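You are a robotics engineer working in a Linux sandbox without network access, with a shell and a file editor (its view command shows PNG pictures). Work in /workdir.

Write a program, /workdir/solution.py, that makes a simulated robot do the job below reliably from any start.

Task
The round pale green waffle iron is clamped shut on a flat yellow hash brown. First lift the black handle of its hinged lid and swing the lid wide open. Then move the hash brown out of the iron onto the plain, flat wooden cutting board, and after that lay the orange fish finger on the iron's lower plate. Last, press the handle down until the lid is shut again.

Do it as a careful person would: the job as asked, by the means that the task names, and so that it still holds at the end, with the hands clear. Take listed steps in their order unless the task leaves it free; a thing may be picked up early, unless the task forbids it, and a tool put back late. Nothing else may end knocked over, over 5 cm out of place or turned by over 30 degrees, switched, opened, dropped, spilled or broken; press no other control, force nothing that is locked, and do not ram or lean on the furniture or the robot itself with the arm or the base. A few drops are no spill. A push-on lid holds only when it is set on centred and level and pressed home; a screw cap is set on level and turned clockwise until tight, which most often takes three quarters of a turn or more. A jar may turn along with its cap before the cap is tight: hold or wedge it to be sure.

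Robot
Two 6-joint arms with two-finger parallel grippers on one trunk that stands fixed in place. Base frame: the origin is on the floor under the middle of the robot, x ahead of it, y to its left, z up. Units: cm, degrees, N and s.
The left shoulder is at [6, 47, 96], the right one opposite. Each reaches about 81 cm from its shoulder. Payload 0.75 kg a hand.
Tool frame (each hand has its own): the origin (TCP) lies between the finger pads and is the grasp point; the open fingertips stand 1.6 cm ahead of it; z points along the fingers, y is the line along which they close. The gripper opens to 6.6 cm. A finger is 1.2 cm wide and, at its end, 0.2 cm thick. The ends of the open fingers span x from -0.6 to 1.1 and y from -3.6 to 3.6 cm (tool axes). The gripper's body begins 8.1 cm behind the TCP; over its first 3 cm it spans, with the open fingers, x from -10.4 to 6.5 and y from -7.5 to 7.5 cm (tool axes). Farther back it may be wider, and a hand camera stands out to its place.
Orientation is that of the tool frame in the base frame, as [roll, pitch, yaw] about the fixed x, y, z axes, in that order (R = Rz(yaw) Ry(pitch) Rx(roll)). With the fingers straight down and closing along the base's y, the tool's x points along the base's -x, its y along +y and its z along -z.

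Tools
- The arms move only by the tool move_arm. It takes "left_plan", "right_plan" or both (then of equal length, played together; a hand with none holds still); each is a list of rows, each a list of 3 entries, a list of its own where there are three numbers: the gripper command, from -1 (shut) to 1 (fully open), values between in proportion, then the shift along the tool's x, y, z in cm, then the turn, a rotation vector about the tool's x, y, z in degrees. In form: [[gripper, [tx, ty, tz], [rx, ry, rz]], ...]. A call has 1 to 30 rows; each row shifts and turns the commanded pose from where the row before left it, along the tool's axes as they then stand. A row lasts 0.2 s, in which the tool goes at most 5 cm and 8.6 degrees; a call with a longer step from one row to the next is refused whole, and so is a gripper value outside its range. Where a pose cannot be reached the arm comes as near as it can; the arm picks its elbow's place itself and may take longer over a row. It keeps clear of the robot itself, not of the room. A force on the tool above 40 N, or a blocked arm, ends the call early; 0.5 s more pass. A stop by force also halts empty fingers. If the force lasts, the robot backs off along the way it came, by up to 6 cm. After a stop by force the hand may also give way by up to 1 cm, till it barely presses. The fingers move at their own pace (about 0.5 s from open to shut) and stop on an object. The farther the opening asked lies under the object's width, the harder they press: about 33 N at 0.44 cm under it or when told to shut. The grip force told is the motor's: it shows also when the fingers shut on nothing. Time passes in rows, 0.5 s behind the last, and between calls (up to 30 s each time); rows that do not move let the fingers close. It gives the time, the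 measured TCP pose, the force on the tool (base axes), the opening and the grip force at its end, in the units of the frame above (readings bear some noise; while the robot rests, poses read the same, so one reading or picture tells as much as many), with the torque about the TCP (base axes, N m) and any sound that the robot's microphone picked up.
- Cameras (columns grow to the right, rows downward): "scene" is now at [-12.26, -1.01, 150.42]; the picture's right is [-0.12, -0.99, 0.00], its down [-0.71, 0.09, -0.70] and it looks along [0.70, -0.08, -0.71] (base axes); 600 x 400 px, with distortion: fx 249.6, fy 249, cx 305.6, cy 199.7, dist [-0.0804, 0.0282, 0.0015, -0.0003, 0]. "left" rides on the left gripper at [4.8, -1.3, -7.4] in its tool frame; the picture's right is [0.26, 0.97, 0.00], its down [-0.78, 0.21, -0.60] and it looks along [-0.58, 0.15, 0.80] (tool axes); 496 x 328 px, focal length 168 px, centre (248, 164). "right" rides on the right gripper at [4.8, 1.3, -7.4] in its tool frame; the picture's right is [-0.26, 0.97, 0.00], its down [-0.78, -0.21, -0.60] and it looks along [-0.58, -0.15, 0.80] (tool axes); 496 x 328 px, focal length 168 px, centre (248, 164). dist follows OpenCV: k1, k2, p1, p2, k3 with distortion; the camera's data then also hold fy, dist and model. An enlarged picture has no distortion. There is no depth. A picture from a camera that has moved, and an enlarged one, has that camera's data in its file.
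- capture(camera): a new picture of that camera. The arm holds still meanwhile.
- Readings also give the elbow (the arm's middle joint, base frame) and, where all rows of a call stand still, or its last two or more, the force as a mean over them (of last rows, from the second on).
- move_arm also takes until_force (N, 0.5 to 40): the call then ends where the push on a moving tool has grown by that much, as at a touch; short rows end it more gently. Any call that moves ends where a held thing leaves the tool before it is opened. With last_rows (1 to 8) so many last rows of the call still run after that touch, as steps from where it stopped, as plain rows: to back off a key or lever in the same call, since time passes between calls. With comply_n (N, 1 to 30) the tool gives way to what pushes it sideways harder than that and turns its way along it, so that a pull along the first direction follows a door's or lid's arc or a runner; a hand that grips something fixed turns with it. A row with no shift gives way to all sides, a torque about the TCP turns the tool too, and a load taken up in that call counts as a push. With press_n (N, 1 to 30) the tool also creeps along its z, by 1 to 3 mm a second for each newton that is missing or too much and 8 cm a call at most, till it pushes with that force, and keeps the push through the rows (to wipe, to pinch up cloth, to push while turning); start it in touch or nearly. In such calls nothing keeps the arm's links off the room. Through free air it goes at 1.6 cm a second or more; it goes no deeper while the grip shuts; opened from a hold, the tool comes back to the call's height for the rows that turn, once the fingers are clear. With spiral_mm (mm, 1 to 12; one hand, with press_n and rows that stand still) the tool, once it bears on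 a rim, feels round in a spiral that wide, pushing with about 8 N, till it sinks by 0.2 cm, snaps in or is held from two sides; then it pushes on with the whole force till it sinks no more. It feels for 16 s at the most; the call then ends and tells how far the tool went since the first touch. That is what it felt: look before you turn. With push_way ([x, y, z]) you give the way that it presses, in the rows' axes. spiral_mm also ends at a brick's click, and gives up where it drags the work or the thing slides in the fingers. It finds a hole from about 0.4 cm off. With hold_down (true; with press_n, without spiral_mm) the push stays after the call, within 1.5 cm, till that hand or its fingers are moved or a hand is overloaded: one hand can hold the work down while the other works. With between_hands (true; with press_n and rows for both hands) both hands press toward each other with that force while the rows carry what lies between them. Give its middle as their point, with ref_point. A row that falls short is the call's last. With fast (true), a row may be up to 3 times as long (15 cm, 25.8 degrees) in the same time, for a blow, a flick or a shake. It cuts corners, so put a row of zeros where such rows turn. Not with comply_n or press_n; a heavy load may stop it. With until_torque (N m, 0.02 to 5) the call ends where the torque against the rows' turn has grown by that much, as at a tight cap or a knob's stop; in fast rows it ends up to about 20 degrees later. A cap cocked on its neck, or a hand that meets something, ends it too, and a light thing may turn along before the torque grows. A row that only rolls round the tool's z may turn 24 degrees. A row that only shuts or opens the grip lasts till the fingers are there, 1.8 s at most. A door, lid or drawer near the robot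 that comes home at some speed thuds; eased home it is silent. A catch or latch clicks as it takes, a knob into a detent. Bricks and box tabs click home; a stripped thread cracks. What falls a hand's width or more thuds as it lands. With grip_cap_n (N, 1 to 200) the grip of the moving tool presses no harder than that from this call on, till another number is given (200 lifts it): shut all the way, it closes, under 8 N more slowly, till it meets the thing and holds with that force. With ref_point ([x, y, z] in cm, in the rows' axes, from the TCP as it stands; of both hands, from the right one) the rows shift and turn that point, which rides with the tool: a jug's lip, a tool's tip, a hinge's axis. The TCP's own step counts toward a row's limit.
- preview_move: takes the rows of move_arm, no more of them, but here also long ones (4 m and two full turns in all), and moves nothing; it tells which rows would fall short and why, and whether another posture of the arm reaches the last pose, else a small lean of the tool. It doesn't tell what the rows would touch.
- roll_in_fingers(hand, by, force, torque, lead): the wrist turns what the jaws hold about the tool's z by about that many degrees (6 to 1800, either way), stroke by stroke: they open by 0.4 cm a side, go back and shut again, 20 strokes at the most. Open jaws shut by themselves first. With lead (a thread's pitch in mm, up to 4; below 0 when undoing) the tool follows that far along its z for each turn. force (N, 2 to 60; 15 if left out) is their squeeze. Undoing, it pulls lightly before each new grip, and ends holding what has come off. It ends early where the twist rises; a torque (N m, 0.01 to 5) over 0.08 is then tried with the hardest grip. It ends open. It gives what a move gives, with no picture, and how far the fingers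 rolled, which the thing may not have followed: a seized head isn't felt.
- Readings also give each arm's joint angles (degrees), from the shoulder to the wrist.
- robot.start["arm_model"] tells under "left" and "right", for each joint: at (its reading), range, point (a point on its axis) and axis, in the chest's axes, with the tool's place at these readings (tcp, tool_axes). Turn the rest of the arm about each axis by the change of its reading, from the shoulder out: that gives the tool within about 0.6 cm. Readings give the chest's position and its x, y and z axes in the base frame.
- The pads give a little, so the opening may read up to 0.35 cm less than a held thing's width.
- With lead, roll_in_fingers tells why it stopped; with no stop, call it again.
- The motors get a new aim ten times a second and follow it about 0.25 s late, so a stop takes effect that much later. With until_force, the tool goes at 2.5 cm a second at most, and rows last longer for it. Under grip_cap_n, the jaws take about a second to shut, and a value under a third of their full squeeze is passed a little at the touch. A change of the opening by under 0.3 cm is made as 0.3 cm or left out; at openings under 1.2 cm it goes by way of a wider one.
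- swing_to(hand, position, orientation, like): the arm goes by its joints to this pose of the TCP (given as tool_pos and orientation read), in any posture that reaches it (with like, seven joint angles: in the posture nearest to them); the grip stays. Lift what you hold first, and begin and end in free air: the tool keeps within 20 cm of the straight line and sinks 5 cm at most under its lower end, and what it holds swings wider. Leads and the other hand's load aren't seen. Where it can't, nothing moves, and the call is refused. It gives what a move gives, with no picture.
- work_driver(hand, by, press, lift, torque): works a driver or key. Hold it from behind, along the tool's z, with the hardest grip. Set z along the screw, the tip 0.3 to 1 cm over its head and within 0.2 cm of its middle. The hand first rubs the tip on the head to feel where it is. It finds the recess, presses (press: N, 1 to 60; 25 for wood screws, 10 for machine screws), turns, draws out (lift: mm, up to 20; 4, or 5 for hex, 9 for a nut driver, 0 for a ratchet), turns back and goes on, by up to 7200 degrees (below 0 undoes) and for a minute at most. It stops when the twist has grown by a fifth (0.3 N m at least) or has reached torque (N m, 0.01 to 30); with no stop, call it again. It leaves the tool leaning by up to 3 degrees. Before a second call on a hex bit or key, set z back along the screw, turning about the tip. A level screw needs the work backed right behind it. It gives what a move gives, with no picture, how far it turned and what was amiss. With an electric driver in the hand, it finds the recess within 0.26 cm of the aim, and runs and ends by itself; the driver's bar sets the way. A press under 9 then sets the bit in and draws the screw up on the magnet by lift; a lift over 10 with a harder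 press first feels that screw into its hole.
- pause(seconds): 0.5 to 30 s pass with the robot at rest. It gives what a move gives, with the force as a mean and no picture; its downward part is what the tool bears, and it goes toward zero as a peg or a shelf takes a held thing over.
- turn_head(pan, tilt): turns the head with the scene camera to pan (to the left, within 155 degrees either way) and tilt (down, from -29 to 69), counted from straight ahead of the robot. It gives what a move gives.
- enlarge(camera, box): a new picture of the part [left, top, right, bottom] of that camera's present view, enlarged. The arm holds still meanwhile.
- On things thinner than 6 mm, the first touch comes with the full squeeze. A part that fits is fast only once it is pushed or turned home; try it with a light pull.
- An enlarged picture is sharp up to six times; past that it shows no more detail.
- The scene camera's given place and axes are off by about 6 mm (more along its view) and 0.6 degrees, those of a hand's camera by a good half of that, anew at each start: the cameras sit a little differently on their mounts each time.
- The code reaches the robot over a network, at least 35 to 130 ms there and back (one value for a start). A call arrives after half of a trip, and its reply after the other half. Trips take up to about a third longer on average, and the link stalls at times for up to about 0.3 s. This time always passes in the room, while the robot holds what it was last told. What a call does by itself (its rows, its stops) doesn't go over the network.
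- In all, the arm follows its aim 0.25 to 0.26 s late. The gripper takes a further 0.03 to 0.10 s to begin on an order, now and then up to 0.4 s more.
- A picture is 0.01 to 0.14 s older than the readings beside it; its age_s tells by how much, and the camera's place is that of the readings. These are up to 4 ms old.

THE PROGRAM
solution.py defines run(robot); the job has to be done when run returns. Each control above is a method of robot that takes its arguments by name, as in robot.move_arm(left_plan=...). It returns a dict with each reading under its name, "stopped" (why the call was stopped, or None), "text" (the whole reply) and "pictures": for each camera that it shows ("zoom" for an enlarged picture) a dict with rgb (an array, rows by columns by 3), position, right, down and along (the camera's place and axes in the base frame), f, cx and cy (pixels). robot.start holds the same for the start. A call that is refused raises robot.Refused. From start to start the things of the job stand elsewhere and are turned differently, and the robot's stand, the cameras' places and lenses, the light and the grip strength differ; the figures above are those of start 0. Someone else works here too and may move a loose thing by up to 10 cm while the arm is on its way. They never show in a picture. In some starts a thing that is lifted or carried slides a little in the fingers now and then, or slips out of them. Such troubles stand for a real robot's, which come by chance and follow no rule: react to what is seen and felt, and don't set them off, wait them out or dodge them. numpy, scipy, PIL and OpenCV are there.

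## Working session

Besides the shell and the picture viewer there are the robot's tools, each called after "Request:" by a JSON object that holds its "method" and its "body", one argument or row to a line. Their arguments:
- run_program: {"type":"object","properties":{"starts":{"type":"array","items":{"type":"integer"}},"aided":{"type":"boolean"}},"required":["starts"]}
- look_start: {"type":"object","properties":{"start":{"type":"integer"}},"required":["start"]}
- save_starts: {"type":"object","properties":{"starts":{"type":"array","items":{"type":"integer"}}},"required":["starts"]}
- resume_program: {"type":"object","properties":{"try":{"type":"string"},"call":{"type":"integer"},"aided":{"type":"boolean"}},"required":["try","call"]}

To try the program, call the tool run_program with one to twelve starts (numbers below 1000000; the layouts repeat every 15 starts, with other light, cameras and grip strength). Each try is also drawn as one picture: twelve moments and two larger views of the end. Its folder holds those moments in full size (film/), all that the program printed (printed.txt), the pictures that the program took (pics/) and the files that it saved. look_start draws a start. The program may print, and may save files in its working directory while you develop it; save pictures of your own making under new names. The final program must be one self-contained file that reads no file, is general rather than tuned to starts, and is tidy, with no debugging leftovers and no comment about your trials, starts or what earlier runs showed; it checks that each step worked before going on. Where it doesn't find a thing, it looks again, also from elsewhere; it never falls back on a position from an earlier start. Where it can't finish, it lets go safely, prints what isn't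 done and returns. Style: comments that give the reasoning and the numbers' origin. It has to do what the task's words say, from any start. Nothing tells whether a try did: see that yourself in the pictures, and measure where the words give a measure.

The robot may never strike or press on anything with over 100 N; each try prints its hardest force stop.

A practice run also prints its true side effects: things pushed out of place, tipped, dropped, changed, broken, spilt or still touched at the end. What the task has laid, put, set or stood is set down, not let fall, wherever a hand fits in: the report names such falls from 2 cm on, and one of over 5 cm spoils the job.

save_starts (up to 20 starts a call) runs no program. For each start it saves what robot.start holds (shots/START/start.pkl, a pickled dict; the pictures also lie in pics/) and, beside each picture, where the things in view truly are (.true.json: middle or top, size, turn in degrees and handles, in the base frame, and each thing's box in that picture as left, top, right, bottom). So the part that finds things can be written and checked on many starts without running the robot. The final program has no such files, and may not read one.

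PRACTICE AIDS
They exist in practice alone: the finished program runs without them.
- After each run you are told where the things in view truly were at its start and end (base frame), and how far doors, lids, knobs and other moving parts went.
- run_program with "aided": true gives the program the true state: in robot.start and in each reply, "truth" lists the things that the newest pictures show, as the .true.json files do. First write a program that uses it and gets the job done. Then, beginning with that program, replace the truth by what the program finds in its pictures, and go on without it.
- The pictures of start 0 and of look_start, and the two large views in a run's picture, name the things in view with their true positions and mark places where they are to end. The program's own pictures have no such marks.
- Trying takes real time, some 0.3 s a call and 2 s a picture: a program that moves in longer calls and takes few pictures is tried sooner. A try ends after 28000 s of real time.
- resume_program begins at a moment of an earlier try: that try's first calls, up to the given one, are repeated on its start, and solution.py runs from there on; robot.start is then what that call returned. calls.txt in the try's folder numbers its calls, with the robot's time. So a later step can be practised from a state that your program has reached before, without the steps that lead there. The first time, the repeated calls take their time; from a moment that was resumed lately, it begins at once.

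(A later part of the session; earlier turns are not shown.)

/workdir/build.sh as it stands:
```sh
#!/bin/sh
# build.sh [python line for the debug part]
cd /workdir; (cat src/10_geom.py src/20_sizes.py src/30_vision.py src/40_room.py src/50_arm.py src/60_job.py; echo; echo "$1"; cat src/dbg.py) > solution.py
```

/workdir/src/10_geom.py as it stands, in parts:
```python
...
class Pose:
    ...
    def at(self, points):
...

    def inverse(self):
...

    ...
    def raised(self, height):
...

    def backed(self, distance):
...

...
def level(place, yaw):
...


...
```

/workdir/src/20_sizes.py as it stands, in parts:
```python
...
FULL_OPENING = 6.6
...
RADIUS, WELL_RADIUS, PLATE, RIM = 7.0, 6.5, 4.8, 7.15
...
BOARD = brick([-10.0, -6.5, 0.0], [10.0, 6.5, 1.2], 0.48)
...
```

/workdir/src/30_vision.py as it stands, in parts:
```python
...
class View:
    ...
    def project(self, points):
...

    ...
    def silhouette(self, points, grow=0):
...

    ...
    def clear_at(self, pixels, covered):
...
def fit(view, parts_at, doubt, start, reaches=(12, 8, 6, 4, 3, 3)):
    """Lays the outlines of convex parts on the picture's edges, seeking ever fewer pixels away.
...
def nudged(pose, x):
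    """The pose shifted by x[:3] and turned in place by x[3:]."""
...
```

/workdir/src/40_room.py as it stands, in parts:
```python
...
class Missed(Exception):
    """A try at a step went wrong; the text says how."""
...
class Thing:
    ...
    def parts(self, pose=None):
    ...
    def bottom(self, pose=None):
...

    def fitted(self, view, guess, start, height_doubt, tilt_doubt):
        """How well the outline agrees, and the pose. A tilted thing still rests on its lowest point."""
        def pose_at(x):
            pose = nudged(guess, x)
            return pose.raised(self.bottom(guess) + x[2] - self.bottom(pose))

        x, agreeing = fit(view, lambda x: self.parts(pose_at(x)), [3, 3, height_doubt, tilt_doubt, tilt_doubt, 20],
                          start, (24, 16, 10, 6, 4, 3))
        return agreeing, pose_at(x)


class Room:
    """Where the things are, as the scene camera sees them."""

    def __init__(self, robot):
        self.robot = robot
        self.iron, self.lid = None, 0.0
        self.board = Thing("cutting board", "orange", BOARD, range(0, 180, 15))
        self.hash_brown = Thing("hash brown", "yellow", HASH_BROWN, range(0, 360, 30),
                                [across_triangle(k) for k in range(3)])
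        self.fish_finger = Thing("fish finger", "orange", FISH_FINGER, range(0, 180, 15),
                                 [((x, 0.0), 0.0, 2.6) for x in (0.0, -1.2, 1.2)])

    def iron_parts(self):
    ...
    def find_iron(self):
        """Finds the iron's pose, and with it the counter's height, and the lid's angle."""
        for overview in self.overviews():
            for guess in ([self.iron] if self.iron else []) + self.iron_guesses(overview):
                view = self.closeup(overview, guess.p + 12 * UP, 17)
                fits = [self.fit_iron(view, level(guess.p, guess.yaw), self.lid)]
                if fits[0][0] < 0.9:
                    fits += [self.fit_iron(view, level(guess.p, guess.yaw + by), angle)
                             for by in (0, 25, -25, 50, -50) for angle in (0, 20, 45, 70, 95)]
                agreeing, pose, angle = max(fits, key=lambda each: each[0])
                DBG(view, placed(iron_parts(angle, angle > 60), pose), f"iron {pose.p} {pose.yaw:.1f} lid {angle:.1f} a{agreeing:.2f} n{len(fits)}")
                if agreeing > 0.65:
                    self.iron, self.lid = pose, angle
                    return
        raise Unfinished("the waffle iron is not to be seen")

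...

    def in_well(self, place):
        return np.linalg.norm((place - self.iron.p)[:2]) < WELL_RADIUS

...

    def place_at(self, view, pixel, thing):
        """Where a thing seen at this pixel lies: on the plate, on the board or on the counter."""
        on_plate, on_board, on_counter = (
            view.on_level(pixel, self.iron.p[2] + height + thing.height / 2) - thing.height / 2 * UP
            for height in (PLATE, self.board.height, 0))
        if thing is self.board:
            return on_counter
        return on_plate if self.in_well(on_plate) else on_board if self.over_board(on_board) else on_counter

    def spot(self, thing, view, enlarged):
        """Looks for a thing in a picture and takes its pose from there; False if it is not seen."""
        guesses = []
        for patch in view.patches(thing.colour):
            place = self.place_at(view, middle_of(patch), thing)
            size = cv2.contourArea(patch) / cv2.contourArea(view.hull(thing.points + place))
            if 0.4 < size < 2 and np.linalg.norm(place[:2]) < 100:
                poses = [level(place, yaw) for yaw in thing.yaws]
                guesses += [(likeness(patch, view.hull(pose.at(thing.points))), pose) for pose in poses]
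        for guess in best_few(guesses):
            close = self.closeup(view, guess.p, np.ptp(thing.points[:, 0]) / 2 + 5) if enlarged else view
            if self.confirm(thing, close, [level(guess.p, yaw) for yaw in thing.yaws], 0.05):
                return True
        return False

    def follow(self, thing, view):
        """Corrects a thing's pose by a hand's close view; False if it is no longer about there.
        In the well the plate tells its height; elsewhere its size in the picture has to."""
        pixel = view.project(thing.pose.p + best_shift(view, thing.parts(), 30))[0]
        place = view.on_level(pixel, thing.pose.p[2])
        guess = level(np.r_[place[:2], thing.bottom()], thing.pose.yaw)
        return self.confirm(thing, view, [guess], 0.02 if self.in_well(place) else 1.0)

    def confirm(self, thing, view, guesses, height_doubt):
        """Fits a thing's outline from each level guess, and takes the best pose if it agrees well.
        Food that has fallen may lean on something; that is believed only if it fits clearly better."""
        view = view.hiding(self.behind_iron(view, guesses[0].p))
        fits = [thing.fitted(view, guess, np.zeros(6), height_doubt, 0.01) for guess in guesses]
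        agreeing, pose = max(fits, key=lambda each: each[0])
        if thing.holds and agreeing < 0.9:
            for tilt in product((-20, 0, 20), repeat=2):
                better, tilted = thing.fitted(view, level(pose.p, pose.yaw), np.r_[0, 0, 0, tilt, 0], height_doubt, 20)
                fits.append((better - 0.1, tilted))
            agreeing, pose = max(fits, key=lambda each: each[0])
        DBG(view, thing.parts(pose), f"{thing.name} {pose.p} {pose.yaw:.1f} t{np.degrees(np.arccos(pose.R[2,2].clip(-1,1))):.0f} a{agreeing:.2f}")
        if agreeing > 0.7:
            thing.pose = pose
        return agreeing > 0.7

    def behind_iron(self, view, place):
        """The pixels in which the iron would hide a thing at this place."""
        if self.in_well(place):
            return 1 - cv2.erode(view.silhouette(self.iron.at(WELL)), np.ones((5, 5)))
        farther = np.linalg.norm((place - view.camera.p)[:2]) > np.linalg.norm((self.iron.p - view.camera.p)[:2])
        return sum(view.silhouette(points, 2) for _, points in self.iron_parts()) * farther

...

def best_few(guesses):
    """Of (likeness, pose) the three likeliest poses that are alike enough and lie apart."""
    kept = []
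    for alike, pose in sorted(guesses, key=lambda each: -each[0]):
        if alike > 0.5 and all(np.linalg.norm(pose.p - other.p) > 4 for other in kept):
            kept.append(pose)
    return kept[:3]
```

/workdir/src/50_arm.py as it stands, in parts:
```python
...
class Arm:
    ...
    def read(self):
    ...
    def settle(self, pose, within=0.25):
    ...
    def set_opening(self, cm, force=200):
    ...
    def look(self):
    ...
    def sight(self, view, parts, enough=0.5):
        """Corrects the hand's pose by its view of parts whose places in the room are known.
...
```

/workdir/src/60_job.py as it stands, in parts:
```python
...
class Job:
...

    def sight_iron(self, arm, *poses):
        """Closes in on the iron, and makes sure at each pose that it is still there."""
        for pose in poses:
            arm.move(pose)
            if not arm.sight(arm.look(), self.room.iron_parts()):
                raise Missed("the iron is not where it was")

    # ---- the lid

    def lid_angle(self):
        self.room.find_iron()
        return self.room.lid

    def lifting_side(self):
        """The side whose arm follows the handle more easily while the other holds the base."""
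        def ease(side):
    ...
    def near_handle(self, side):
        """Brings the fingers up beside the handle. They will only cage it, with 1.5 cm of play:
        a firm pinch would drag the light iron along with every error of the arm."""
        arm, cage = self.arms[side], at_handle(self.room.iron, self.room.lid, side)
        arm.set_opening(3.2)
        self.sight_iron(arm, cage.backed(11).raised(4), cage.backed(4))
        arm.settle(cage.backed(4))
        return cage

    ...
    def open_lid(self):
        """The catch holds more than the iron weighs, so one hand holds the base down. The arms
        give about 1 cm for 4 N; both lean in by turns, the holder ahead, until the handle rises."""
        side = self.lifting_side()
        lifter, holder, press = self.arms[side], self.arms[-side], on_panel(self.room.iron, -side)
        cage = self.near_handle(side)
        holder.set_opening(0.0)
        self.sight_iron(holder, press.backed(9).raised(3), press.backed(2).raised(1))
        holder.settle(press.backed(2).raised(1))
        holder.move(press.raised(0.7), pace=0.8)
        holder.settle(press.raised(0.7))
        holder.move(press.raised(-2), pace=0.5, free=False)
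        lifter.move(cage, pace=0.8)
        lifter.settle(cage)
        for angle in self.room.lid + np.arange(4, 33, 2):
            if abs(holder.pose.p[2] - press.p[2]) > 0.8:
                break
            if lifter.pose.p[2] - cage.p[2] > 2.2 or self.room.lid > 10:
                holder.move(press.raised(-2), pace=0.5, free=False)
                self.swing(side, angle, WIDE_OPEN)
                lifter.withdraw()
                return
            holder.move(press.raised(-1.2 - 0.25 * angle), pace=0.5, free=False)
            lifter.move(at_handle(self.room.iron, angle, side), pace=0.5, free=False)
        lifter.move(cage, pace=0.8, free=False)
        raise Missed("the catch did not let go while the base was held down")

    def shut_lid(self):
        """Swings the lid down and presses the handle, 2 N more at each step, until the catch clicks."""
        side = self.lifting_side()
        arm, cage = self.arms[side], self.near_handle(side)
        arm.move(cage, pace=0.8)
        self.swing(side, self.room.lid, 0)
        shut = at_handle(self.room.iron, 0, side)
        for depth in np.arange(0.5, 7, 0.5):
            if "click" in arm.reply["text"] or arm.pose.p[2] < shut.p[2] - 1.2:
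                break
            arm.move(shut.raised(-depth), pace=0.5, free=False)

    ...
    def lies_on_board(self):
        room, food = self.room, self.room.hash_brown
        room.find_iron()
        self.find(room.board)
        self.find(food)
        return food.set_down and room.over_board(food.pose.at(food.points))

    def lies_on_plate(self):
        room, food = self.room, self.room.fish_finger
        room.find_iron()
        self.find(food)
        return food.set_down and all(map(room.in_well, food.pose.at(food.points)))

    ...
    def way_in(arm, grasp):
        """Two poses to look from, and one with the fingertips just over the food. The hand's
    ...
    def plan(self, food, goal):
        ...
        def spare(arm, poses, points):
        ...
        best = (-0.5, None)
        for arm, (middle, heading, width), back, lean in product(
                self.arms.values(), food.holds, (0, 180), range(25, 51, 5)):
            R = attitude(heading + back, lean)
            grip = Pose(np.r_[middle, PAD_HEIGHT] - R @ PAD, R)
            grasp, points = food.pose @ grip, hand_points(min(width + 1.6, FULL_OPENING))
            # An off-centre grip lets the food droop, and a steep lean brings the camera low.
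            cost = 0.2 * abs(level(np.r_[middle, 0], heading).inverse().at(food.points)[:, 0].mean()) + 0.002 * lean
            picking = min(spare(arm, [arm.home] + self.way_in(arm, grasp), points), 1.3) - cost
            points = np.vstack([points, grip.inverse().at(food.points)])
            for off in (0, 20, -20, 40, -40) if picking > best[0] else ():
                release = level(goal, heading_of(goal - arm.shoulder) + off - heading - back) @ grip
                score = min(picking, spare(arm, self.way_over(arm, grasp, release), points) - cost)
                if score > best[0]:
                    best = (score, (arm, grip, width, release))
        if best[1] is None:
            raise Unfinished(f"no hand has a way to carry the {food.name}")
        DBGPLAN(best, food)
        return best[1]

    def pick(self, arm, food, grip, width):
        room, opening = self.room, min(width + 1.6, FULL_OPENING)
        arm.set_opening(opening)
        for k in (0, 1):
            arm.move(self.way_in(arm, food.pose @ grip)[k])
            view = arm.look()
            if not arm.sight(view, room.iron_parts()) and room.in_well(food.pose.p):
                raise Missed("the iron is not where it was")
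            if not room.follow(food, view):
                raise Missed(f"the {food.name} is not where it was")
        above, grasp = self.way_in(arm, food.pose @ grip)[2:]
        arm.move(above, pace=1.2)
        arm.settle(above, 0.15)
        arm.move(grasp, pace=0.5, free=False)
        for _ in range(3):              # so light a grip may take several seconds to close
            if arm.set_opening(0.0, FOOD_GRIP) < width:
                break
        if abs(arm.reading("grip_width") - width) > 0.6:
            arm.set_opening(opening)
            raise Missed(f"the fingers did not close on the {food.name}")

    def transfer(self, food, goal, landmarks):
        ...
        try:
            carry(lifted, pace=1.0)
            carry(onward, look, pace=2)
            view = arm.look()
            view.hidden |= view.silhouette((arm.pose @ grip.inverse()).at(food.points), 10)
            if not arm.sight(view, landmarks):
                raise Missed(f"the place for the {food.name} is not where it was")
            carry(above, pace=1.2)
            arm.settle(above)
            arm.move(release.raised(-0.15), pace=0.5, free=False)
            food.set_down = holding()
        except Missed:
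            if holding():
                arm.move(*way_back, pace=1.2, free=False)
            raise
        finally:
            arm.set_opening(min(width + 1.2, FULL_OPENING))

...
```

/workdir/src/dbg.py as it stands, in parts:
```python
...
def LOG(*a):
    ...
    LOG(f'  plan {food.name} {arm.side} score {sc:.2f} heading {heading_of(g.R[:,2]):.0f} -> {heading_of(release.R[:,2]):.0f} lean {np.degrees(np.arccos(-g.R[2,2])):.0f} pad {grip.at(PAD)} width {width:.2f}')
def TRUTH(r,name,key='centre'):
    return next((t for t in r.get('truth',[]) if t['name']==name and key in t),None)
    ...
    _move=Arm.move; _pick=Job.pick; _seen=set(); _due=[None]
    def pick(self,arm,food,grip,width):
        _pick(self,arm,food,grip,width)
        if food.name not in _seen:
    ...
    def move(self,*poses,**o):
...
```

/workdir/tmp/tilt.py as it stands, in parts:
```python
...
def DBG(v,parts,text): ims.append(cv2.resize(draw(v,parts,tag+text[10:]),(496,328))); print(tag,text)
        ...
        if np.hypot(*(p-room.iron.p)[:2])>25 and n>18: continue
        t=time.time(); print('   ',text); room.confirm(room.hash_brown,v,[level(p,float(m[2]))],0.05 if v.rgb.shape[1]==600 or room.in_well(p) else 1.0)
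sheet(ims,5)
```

View /workdir/tmp/m.png

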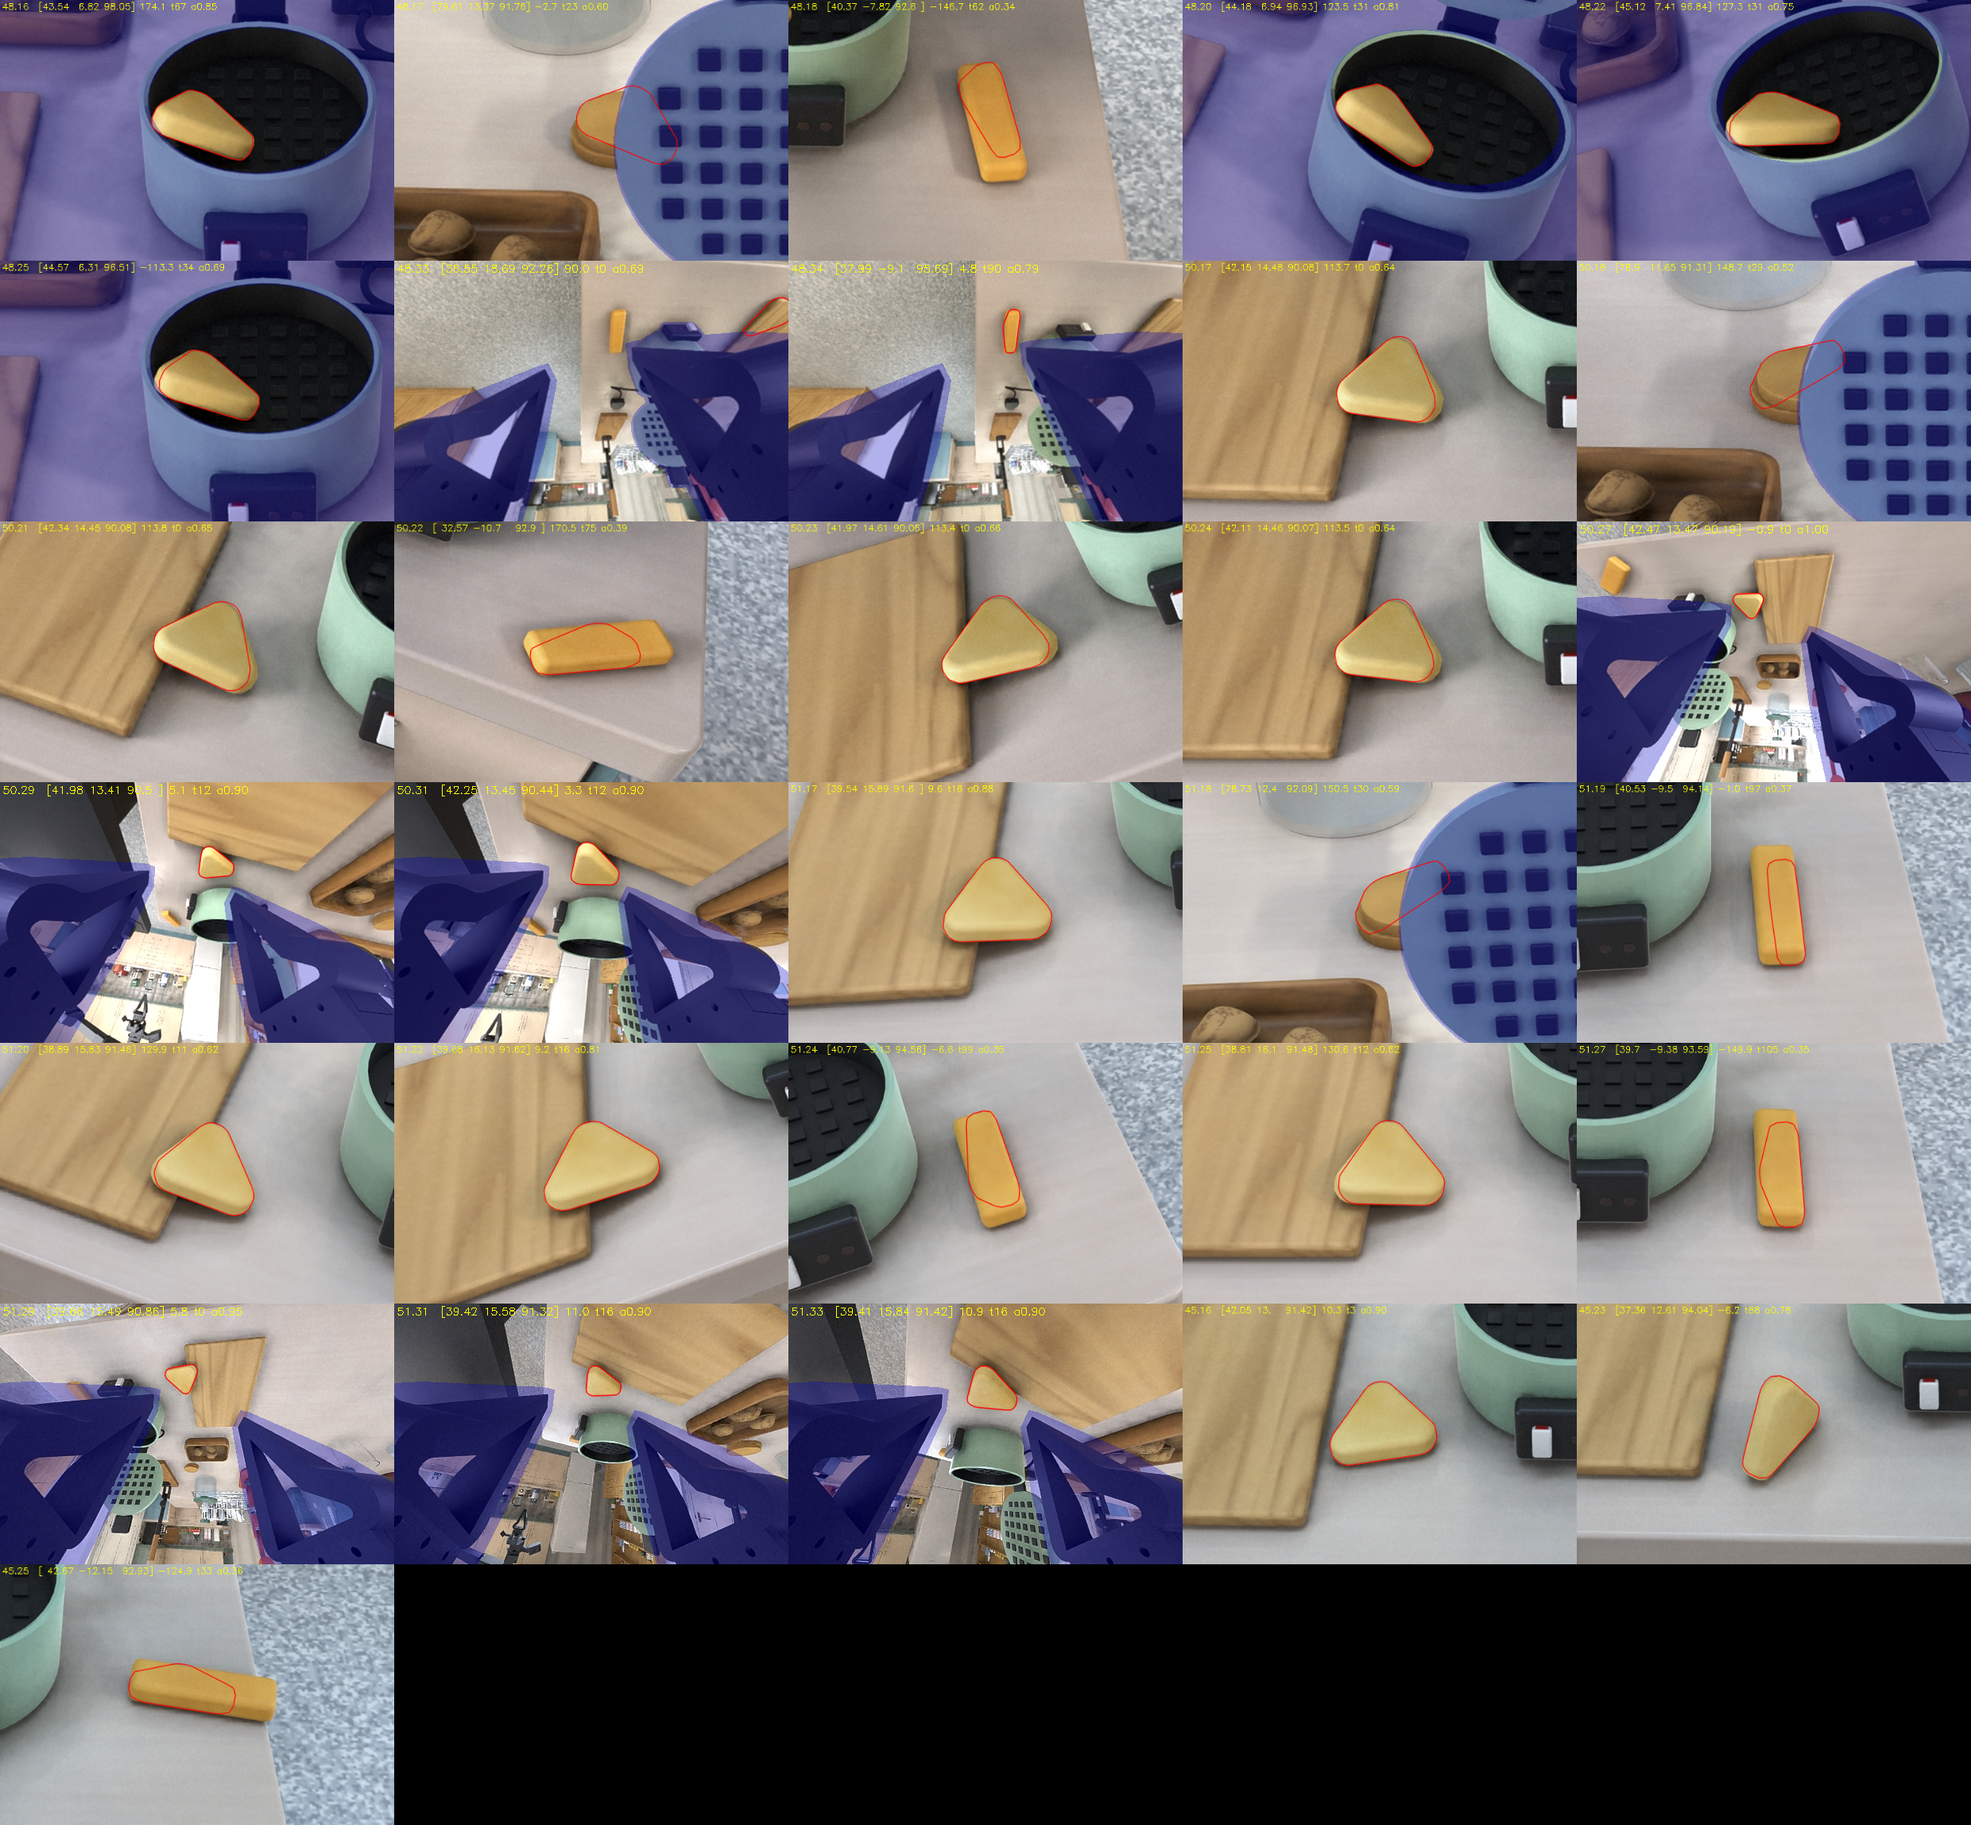

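```bash
cd /workdir; cat > tmp/ed.py <<'E'
def sub(f,a,b):
    f='/workdir/src/'+f; s=open(f).read(); assert s.count(a)==1,(f,a,s.count(a)); open(f,'w').write(s.replace(a,b))
def between(f,a,b,new):
    f='/workdir/src/'+f; s=open(f).read(); assert s.count(a)==1,(a,s.count(a)); i=s.index(a); j=s.index(b,i) if b else len(s); open(f,'w').write(s[:i]+new+s[j:])
E
python3 - <<'E'
exec(open('/workdir/tmp/ed.py').read())
between('40_room.py','    def fitted(self','\n\nclass Room','''    def fitted(self, view, guess, height_doubt, tilt=(0, 0)):
        """How well the outline agrees, and the pose; level unless a tilt is given to start from.
        A tilted thing still rests on its lowest point. Steep fits are mostly mirror images."""
        def pose_at(x):
            pose = nudged(guess, x)
            return pose.raised(guess.p[2] + x[2] - self.bottom(pose))

        doubt = [3, 3, height_doubt] + [20 if any(tilt) else 0.01] * 2 + [20]
        x, agreeing = fit(view, lambda x: self.parts(pose_at(x)), doubt, np.r_[0, 0, 0, tilt, 0],
                          (24, 16, 10, 6, 4, 3))
        return agreeing * (np.hypot(x[3], x[4]) < 45), pose_at(x)
''')
between('40_room.py','        fits = [thing.fitted(','        DBG(view, thing','''        agreeing, pose = best_of(thing.fitted(view, guess, height_doubt) for guess in guesses)
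        if thing.holds and agreeing < 0.9:
            better, tilted = best_of(thing.fitted(view, guess, height_doubt, tilt) for guess in guesses
                                     for tilt in ((20, 0), (-20, 0), (0, 20), (0, -20)))
            agreeing, pose = best_of([(agreeing, pose), (better - 0.1, tilted)])
''')
sub('40_room.py','max(fits, key=lambda each: each[0])','best_of(fits)')
sub('40_room.py','def best_few(','''def best_of(scored):
    return max(scored, key=lambda each: each[0])


def best_few(''')
E
./build.sh; sed -i 's/\[level(p,float(m\[2\]))\]/[level(p,y) for y in room.hash_brown.yaws]/; s/else 1.0)$/else 1.0); print("      %.1fs"%(time.time()-t))/' tmp/tilt.py; python3 tmp/tilt.py | paste - - - | sed 's/hash brown//g; s/  */ /g'
```

```text
 [44.89 7.16 95.54] 132.5 a0.53	48.16 [45.42 7. 96.4 ] 12.2 t32 a0.90	 0.6s
 [81.67 13.02 90.76] -23.5 a0.33	48.17 [79.69 13.45 91.72] 0.5 t23 a0.67	 0.5s
 [41.78 -7.85 90.76] -140.0 a0.27	48.18 [42.1 -7.05 90.76] 98.0 t0 a0.27	 0.6s
 [44.51 6.83 95.54] 132.4 a0.55	48.20 [45.07 6.68 96.39] 12.3 t32 a0.90	 0.6s
 [45.45 7.38 95.54] 133.1 a0.51	48.22 [45.94 7.22 96.41] 11.8 t32 a0.90	 0.6s
 [45.1 6.32 95.55] -105.5 a0.48	48.25 [45.43 7.01 96.41] 12.2 t32 a0.90	 0.6s
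 [36.62 19.09 91.95] 90.3 a0.69	48.33 [37.01 18.23 92.05] -30.7 t0 a0.70	 0.2s
 [ 39.85 -10.02 90.76] -83.7 a0.45	48.34 [39.98 -9.35 91.17] 38.5 t0 a0.46	 0.4s
 [42.14 14.48 90.08] 113.7 a0.64	50.17 [42.37 13.88 90.69] 0.6 t11 a0.75	 0.7s
 [79.6 11.73 90.08] 131.4 a0.29	50.18 [79.82 11.61 90.97] 29.5 t28 a0.54	 0.6s
 [42.34 14.45 90.08] 113.8 a0.65	50.21 [42.57 13.88 90.68] 0.4 t11 a0.77	 0.7s
 [ 35.35 -10.18 90.08] -91.4 a0.29	50.22 [ 33.13 -10.62 92.12] -50.1 t42 a0.35	 0.5s
 [41.96 14.61 90.07] 113.3 a0.66	50.23 [42.2 13.93 90.64] -0.2 t11 a0.74	 0.7s
 [42.11 14.46 90.08] 113.5 a0.64	50.24 [42.32 13.85 90.66] 0.6 t11 a0.75	 0.7s
 [42.52 13.43 90.08] -1.1 a1.00	50.27 [42.47 13.47 90.19] -0.9 t0 a1.00	 0.1s
 [42.06 12.8 90.05] 8.4 a0.80	50.29 [41.35 12.01 89.62] -115.0 t0 a0.93	 0.1s
 [42.35 12.9 90.04] 6.5 a0.71	50.31 [42.25 13.45 90.44] 3.3 t12 a0.90	 0.6s
 [40.34 15.98 90.76] 8.0 a0.58	51.17 [39.55 15.89 91.6 ] 9.1 t15 a0.85	 0.7s
 [79.46 12.6 90.78] 136.6 a0.26	51.18 [78.11 12.48 92.19] 131.3 t30 a0.63	 0.6s
 [41.91 -9.18 90.78] 30.2 a0.27	51.19 [40.83 -9.15 90.78] 146.1 t0 a0.26	 0.6s
 [39.51 15.99 90.81] 124.6 a0.55	51.20 [39.62 15.58 91.63] 9.4 t15 a0.90	 0.7s
 [40.52 16.27 90.77] 7.7 a0.61	51.22 [39.67 16.12 91.63] 9.2 t16 a0.81	 0.6s
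 [41.96 -8.99 90.78] 30.2 a0.25	51.24 [40.9 -8.95 90.78] 146.2 t0 a0.26	 0.5s
 [39.42 16.34 90.8 ] 123.7 a0.57	51.25 [39.55 15.85 91.64] 9.6 t15 a0.90	 0.7s
 [44.04 -7.28 90.78] 88.3 a0.27	51.27 [44.04 -7.28 90.78] 88.3 t0 a0.26	 0.6s
 [39.69 15.48 90.78] 6.9 a1.00	51.29 [39.67 15.49 90.83] 7.6 t0 a1.00	 0.1s
 [39.58 14.75 90.74] 15.2 a0.73	51.31 [39.42 15.59 91.33] 10.9 t16 a0.90	 0.5s
 [39.61 15.19 91.01] 15.2 a0.63	51.33 [39.41 15.84 91.43] 10.8 t16 a0.90	 0.5s
 [42.18 13.11 91.21] 12.0 a0.81	45.16 [42.08 13. 91.4 ] 9.7 t3 a0.90	 0.7s
 [38.08 13.51 91.16] 61.3 a0.44	45.23 [38.08 13.51 91.16] 61.3 t0 a0.44	 0.6s
 [ 45.51 -12.73 91.16] -133.5 a0.34	45.25 [ 43.85 -12.48 92.14] -68.3 t33 a0.40	 0.5s
```

```bash
cd /workdir; python3 - <<'E'
exec(open('/workdir/tmp/ed.py').read())
f='40_room.py'
between(f,'    def in_well(','    def place_at(','''    def in_well(self, points):
        return np.linalg.norm((points - self.iron.p)[..., :2], axis=-1) < WELL_RADIUS

    def over_board(self, points):
        return (np.abs(self.board.pose.inverse().at(points)[..., :2]) < BOARD.max(axis=0)[:2]).all(axis=-1)

    def headroom(self, points):
        """The least height of these points over the plate, the board or the counter under them."""
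        ground = np.select([self.in_well(points), self.over_board(points)], [PLATE, self.board.height], 0)
        return (points[:, 2] - self.iron.p[2] - ground).min()

''')
sub(f,'''[level(guess.p, yaw) for yaw in thing.yaws], 0.05):''','''[level(guess.p, yaw) for yaw in thing.yaws], 0.05, 0.6):''')
sub(f,'''0.02 if self.in_well(place) else 1.0)''','''0.02 if self.in_well(place) else 1.0, 0.2)''')
sub(f,'''    def confirm(self, thing, view, guesses, height_doubt):
        """Fits a thing's outline from each level guess, and takes the best pose if it agrees well.
        Food that has fallen may lean on something; that is believed only if it fits clearly better."""''','''    def confirm(self, thing, view, guesses, height_doubt, in_view):
        """Fits a thing's outline from each level guess, and takes the best pose if it agrees well
        with at least the given share of the thing in view. Food that has fallen may lean on
        something; that is believed only where it fits clearly better."""''')
between(f,'        DBG(view, thing','    def behind_iron','''        seen = view.clear_at(view.project(pose.at(thing.points)), view.hidden).mean()
        DBG(view, thing.parts(pose), f"{thing.name} {pose.p} {pose.yaw:.1f} t{np.degrees(np.arccos(pose.R[2,2].clip(-1,1))):.0f} s{seen:.2f} a{agreeing:.2f}")
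        if agreeing < 0.7 or seen < in_view:
            return False
        thing.pose = pose
        return True

''')
f='60_job.py'
between(f,'    def sight_iron(','    # ---- the lid','''    def sight_iron(self, arm, *poses):
        """Closes in on the iron. At each pose it makes sure that the iron is still there, and
        goes on only once a look has shown the hand near where it should be."""
        for pose in poses:
            for _ in range(3):
                arm.move(pose)
                if not arm.sight(arm.look(), self.room.iron_parts()):
                    raise Missed("the iron is not where it was")
                if np.linalg.norm(arm.pose.p - pose.p) < 1.2:
                    break

''')
sub(f,'''        arm.set_opening(3.2)
        self.sight_iron(arm, cage.backed(11).raised(4), cage.backed(4))
''','''        arm.set_opening(FULL_OPENING)   # the camera looks out between the fingers
        self.sight_iron(arm, cage.backed(11).raised(4))
        arm.set_opening(3.2)
        self.sight_iron(arm, cage.backed(4))
''')
sub(f,"room.over_board(food.pose.at(food.points))","room.over_board(food.pose.at(food.points)).all()")
sub(f,'''        return food.set_down and all(map(room.in_well, food.pose.at(food.points)))''','''        points = food.pose.at(food.points)
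        return food.set_down and room.in_well(points).all() and points[:, 2].max() < room.iron.p[2] + RIM''')
sub(f,'''            picking = min(spare(arm, [arm.home] + self.way_in(arm, grasp), points), 1.3) - cost
''','''            picking = min(spare(arm, [arm.home] + self.way_in(arm, grasp), points),
                          1 + 3 * self.room.headroom(grasp.at(points))) - cost
''')
between(f,'    def pick(','        arm.move(grasp, pace=0.5','''    def pick(self, arm, food, grip, width):
        """Closes in on the food with a look at each stop. The iron sets the hand's pose right
        from afar, and again where the fingers have to go into its well."""
        room, opening = self.room, min(width + 1.6, FULL_OPENING)
        for stop, (gap, pace) in enumerate([(FULL_OPENING, 2.5), (opening, 2.5), (opening, 1.2)]):
            arm.set_opening(gap)
            arm.move(self.way_in(arm, food.pose @ grip)[stop], pace=pace)
            view, in_well = arm.look(), room.in_well(food.pose.p)
            if stop < 1 + in_well and not arm.sight(view, room.iron_parts()) and in_well:
                raise Missed("the iron is not where it was")
            if not room.follow(food, view):
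                raise Missed(f"the {food.name} is not where it was")
        above, grasp = self.way_in(arm, food.pose @ grip)[2:]
        arm.settle(above, 0.15)
''')
sub(f,'''        arm.move(grasp, pace=0.5, free=False)
''','''        arm.move(grasp, pace=0.5, free=False)
        DBGX('grasp', arm, room, food, grasp)
''')
sub(f,'''            arm.settle(above)
''','''            arm.settle(above)
            DBGX('above', arm, room, food, above, grip, landmarks)
''')
sub(f,'''        lifter.settle(cage)
''','''        lifter.settle(cage)
        DBGX('cage', lifter, self.room, None, cage)
''')
sub(f,'''        arm.move(cage, pace=0.8)
        self.swing''','''        arm.move(cage, pace=0.8)
        DBGX('cage', arm, self.room, None, cage)
        self.swing''')
sub('dbg.py','def TRUTH(','''def DBGX(kind,arm,room,food,pose,grip=None,landmarks=None):
    LOG(f'  X {kind} off {arm.pose.p-pose.p} bias {arm.bias}'); err=arm.error; view=arm.look()
    if kind=='grasp': room.follow(copy(food),view)
    elif kind=='cage': arm.sight(view,room.iron_parts())
    else:
        view.hidden|=view.silhouette((arm.pose@grip.inverse()).at(food.points),10); arm.sight(view,landmarks)
    arm.error=err
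def TRUTH(''')
E
./build.sh; python3 -c "import solution"
```

```text
(no output)
```

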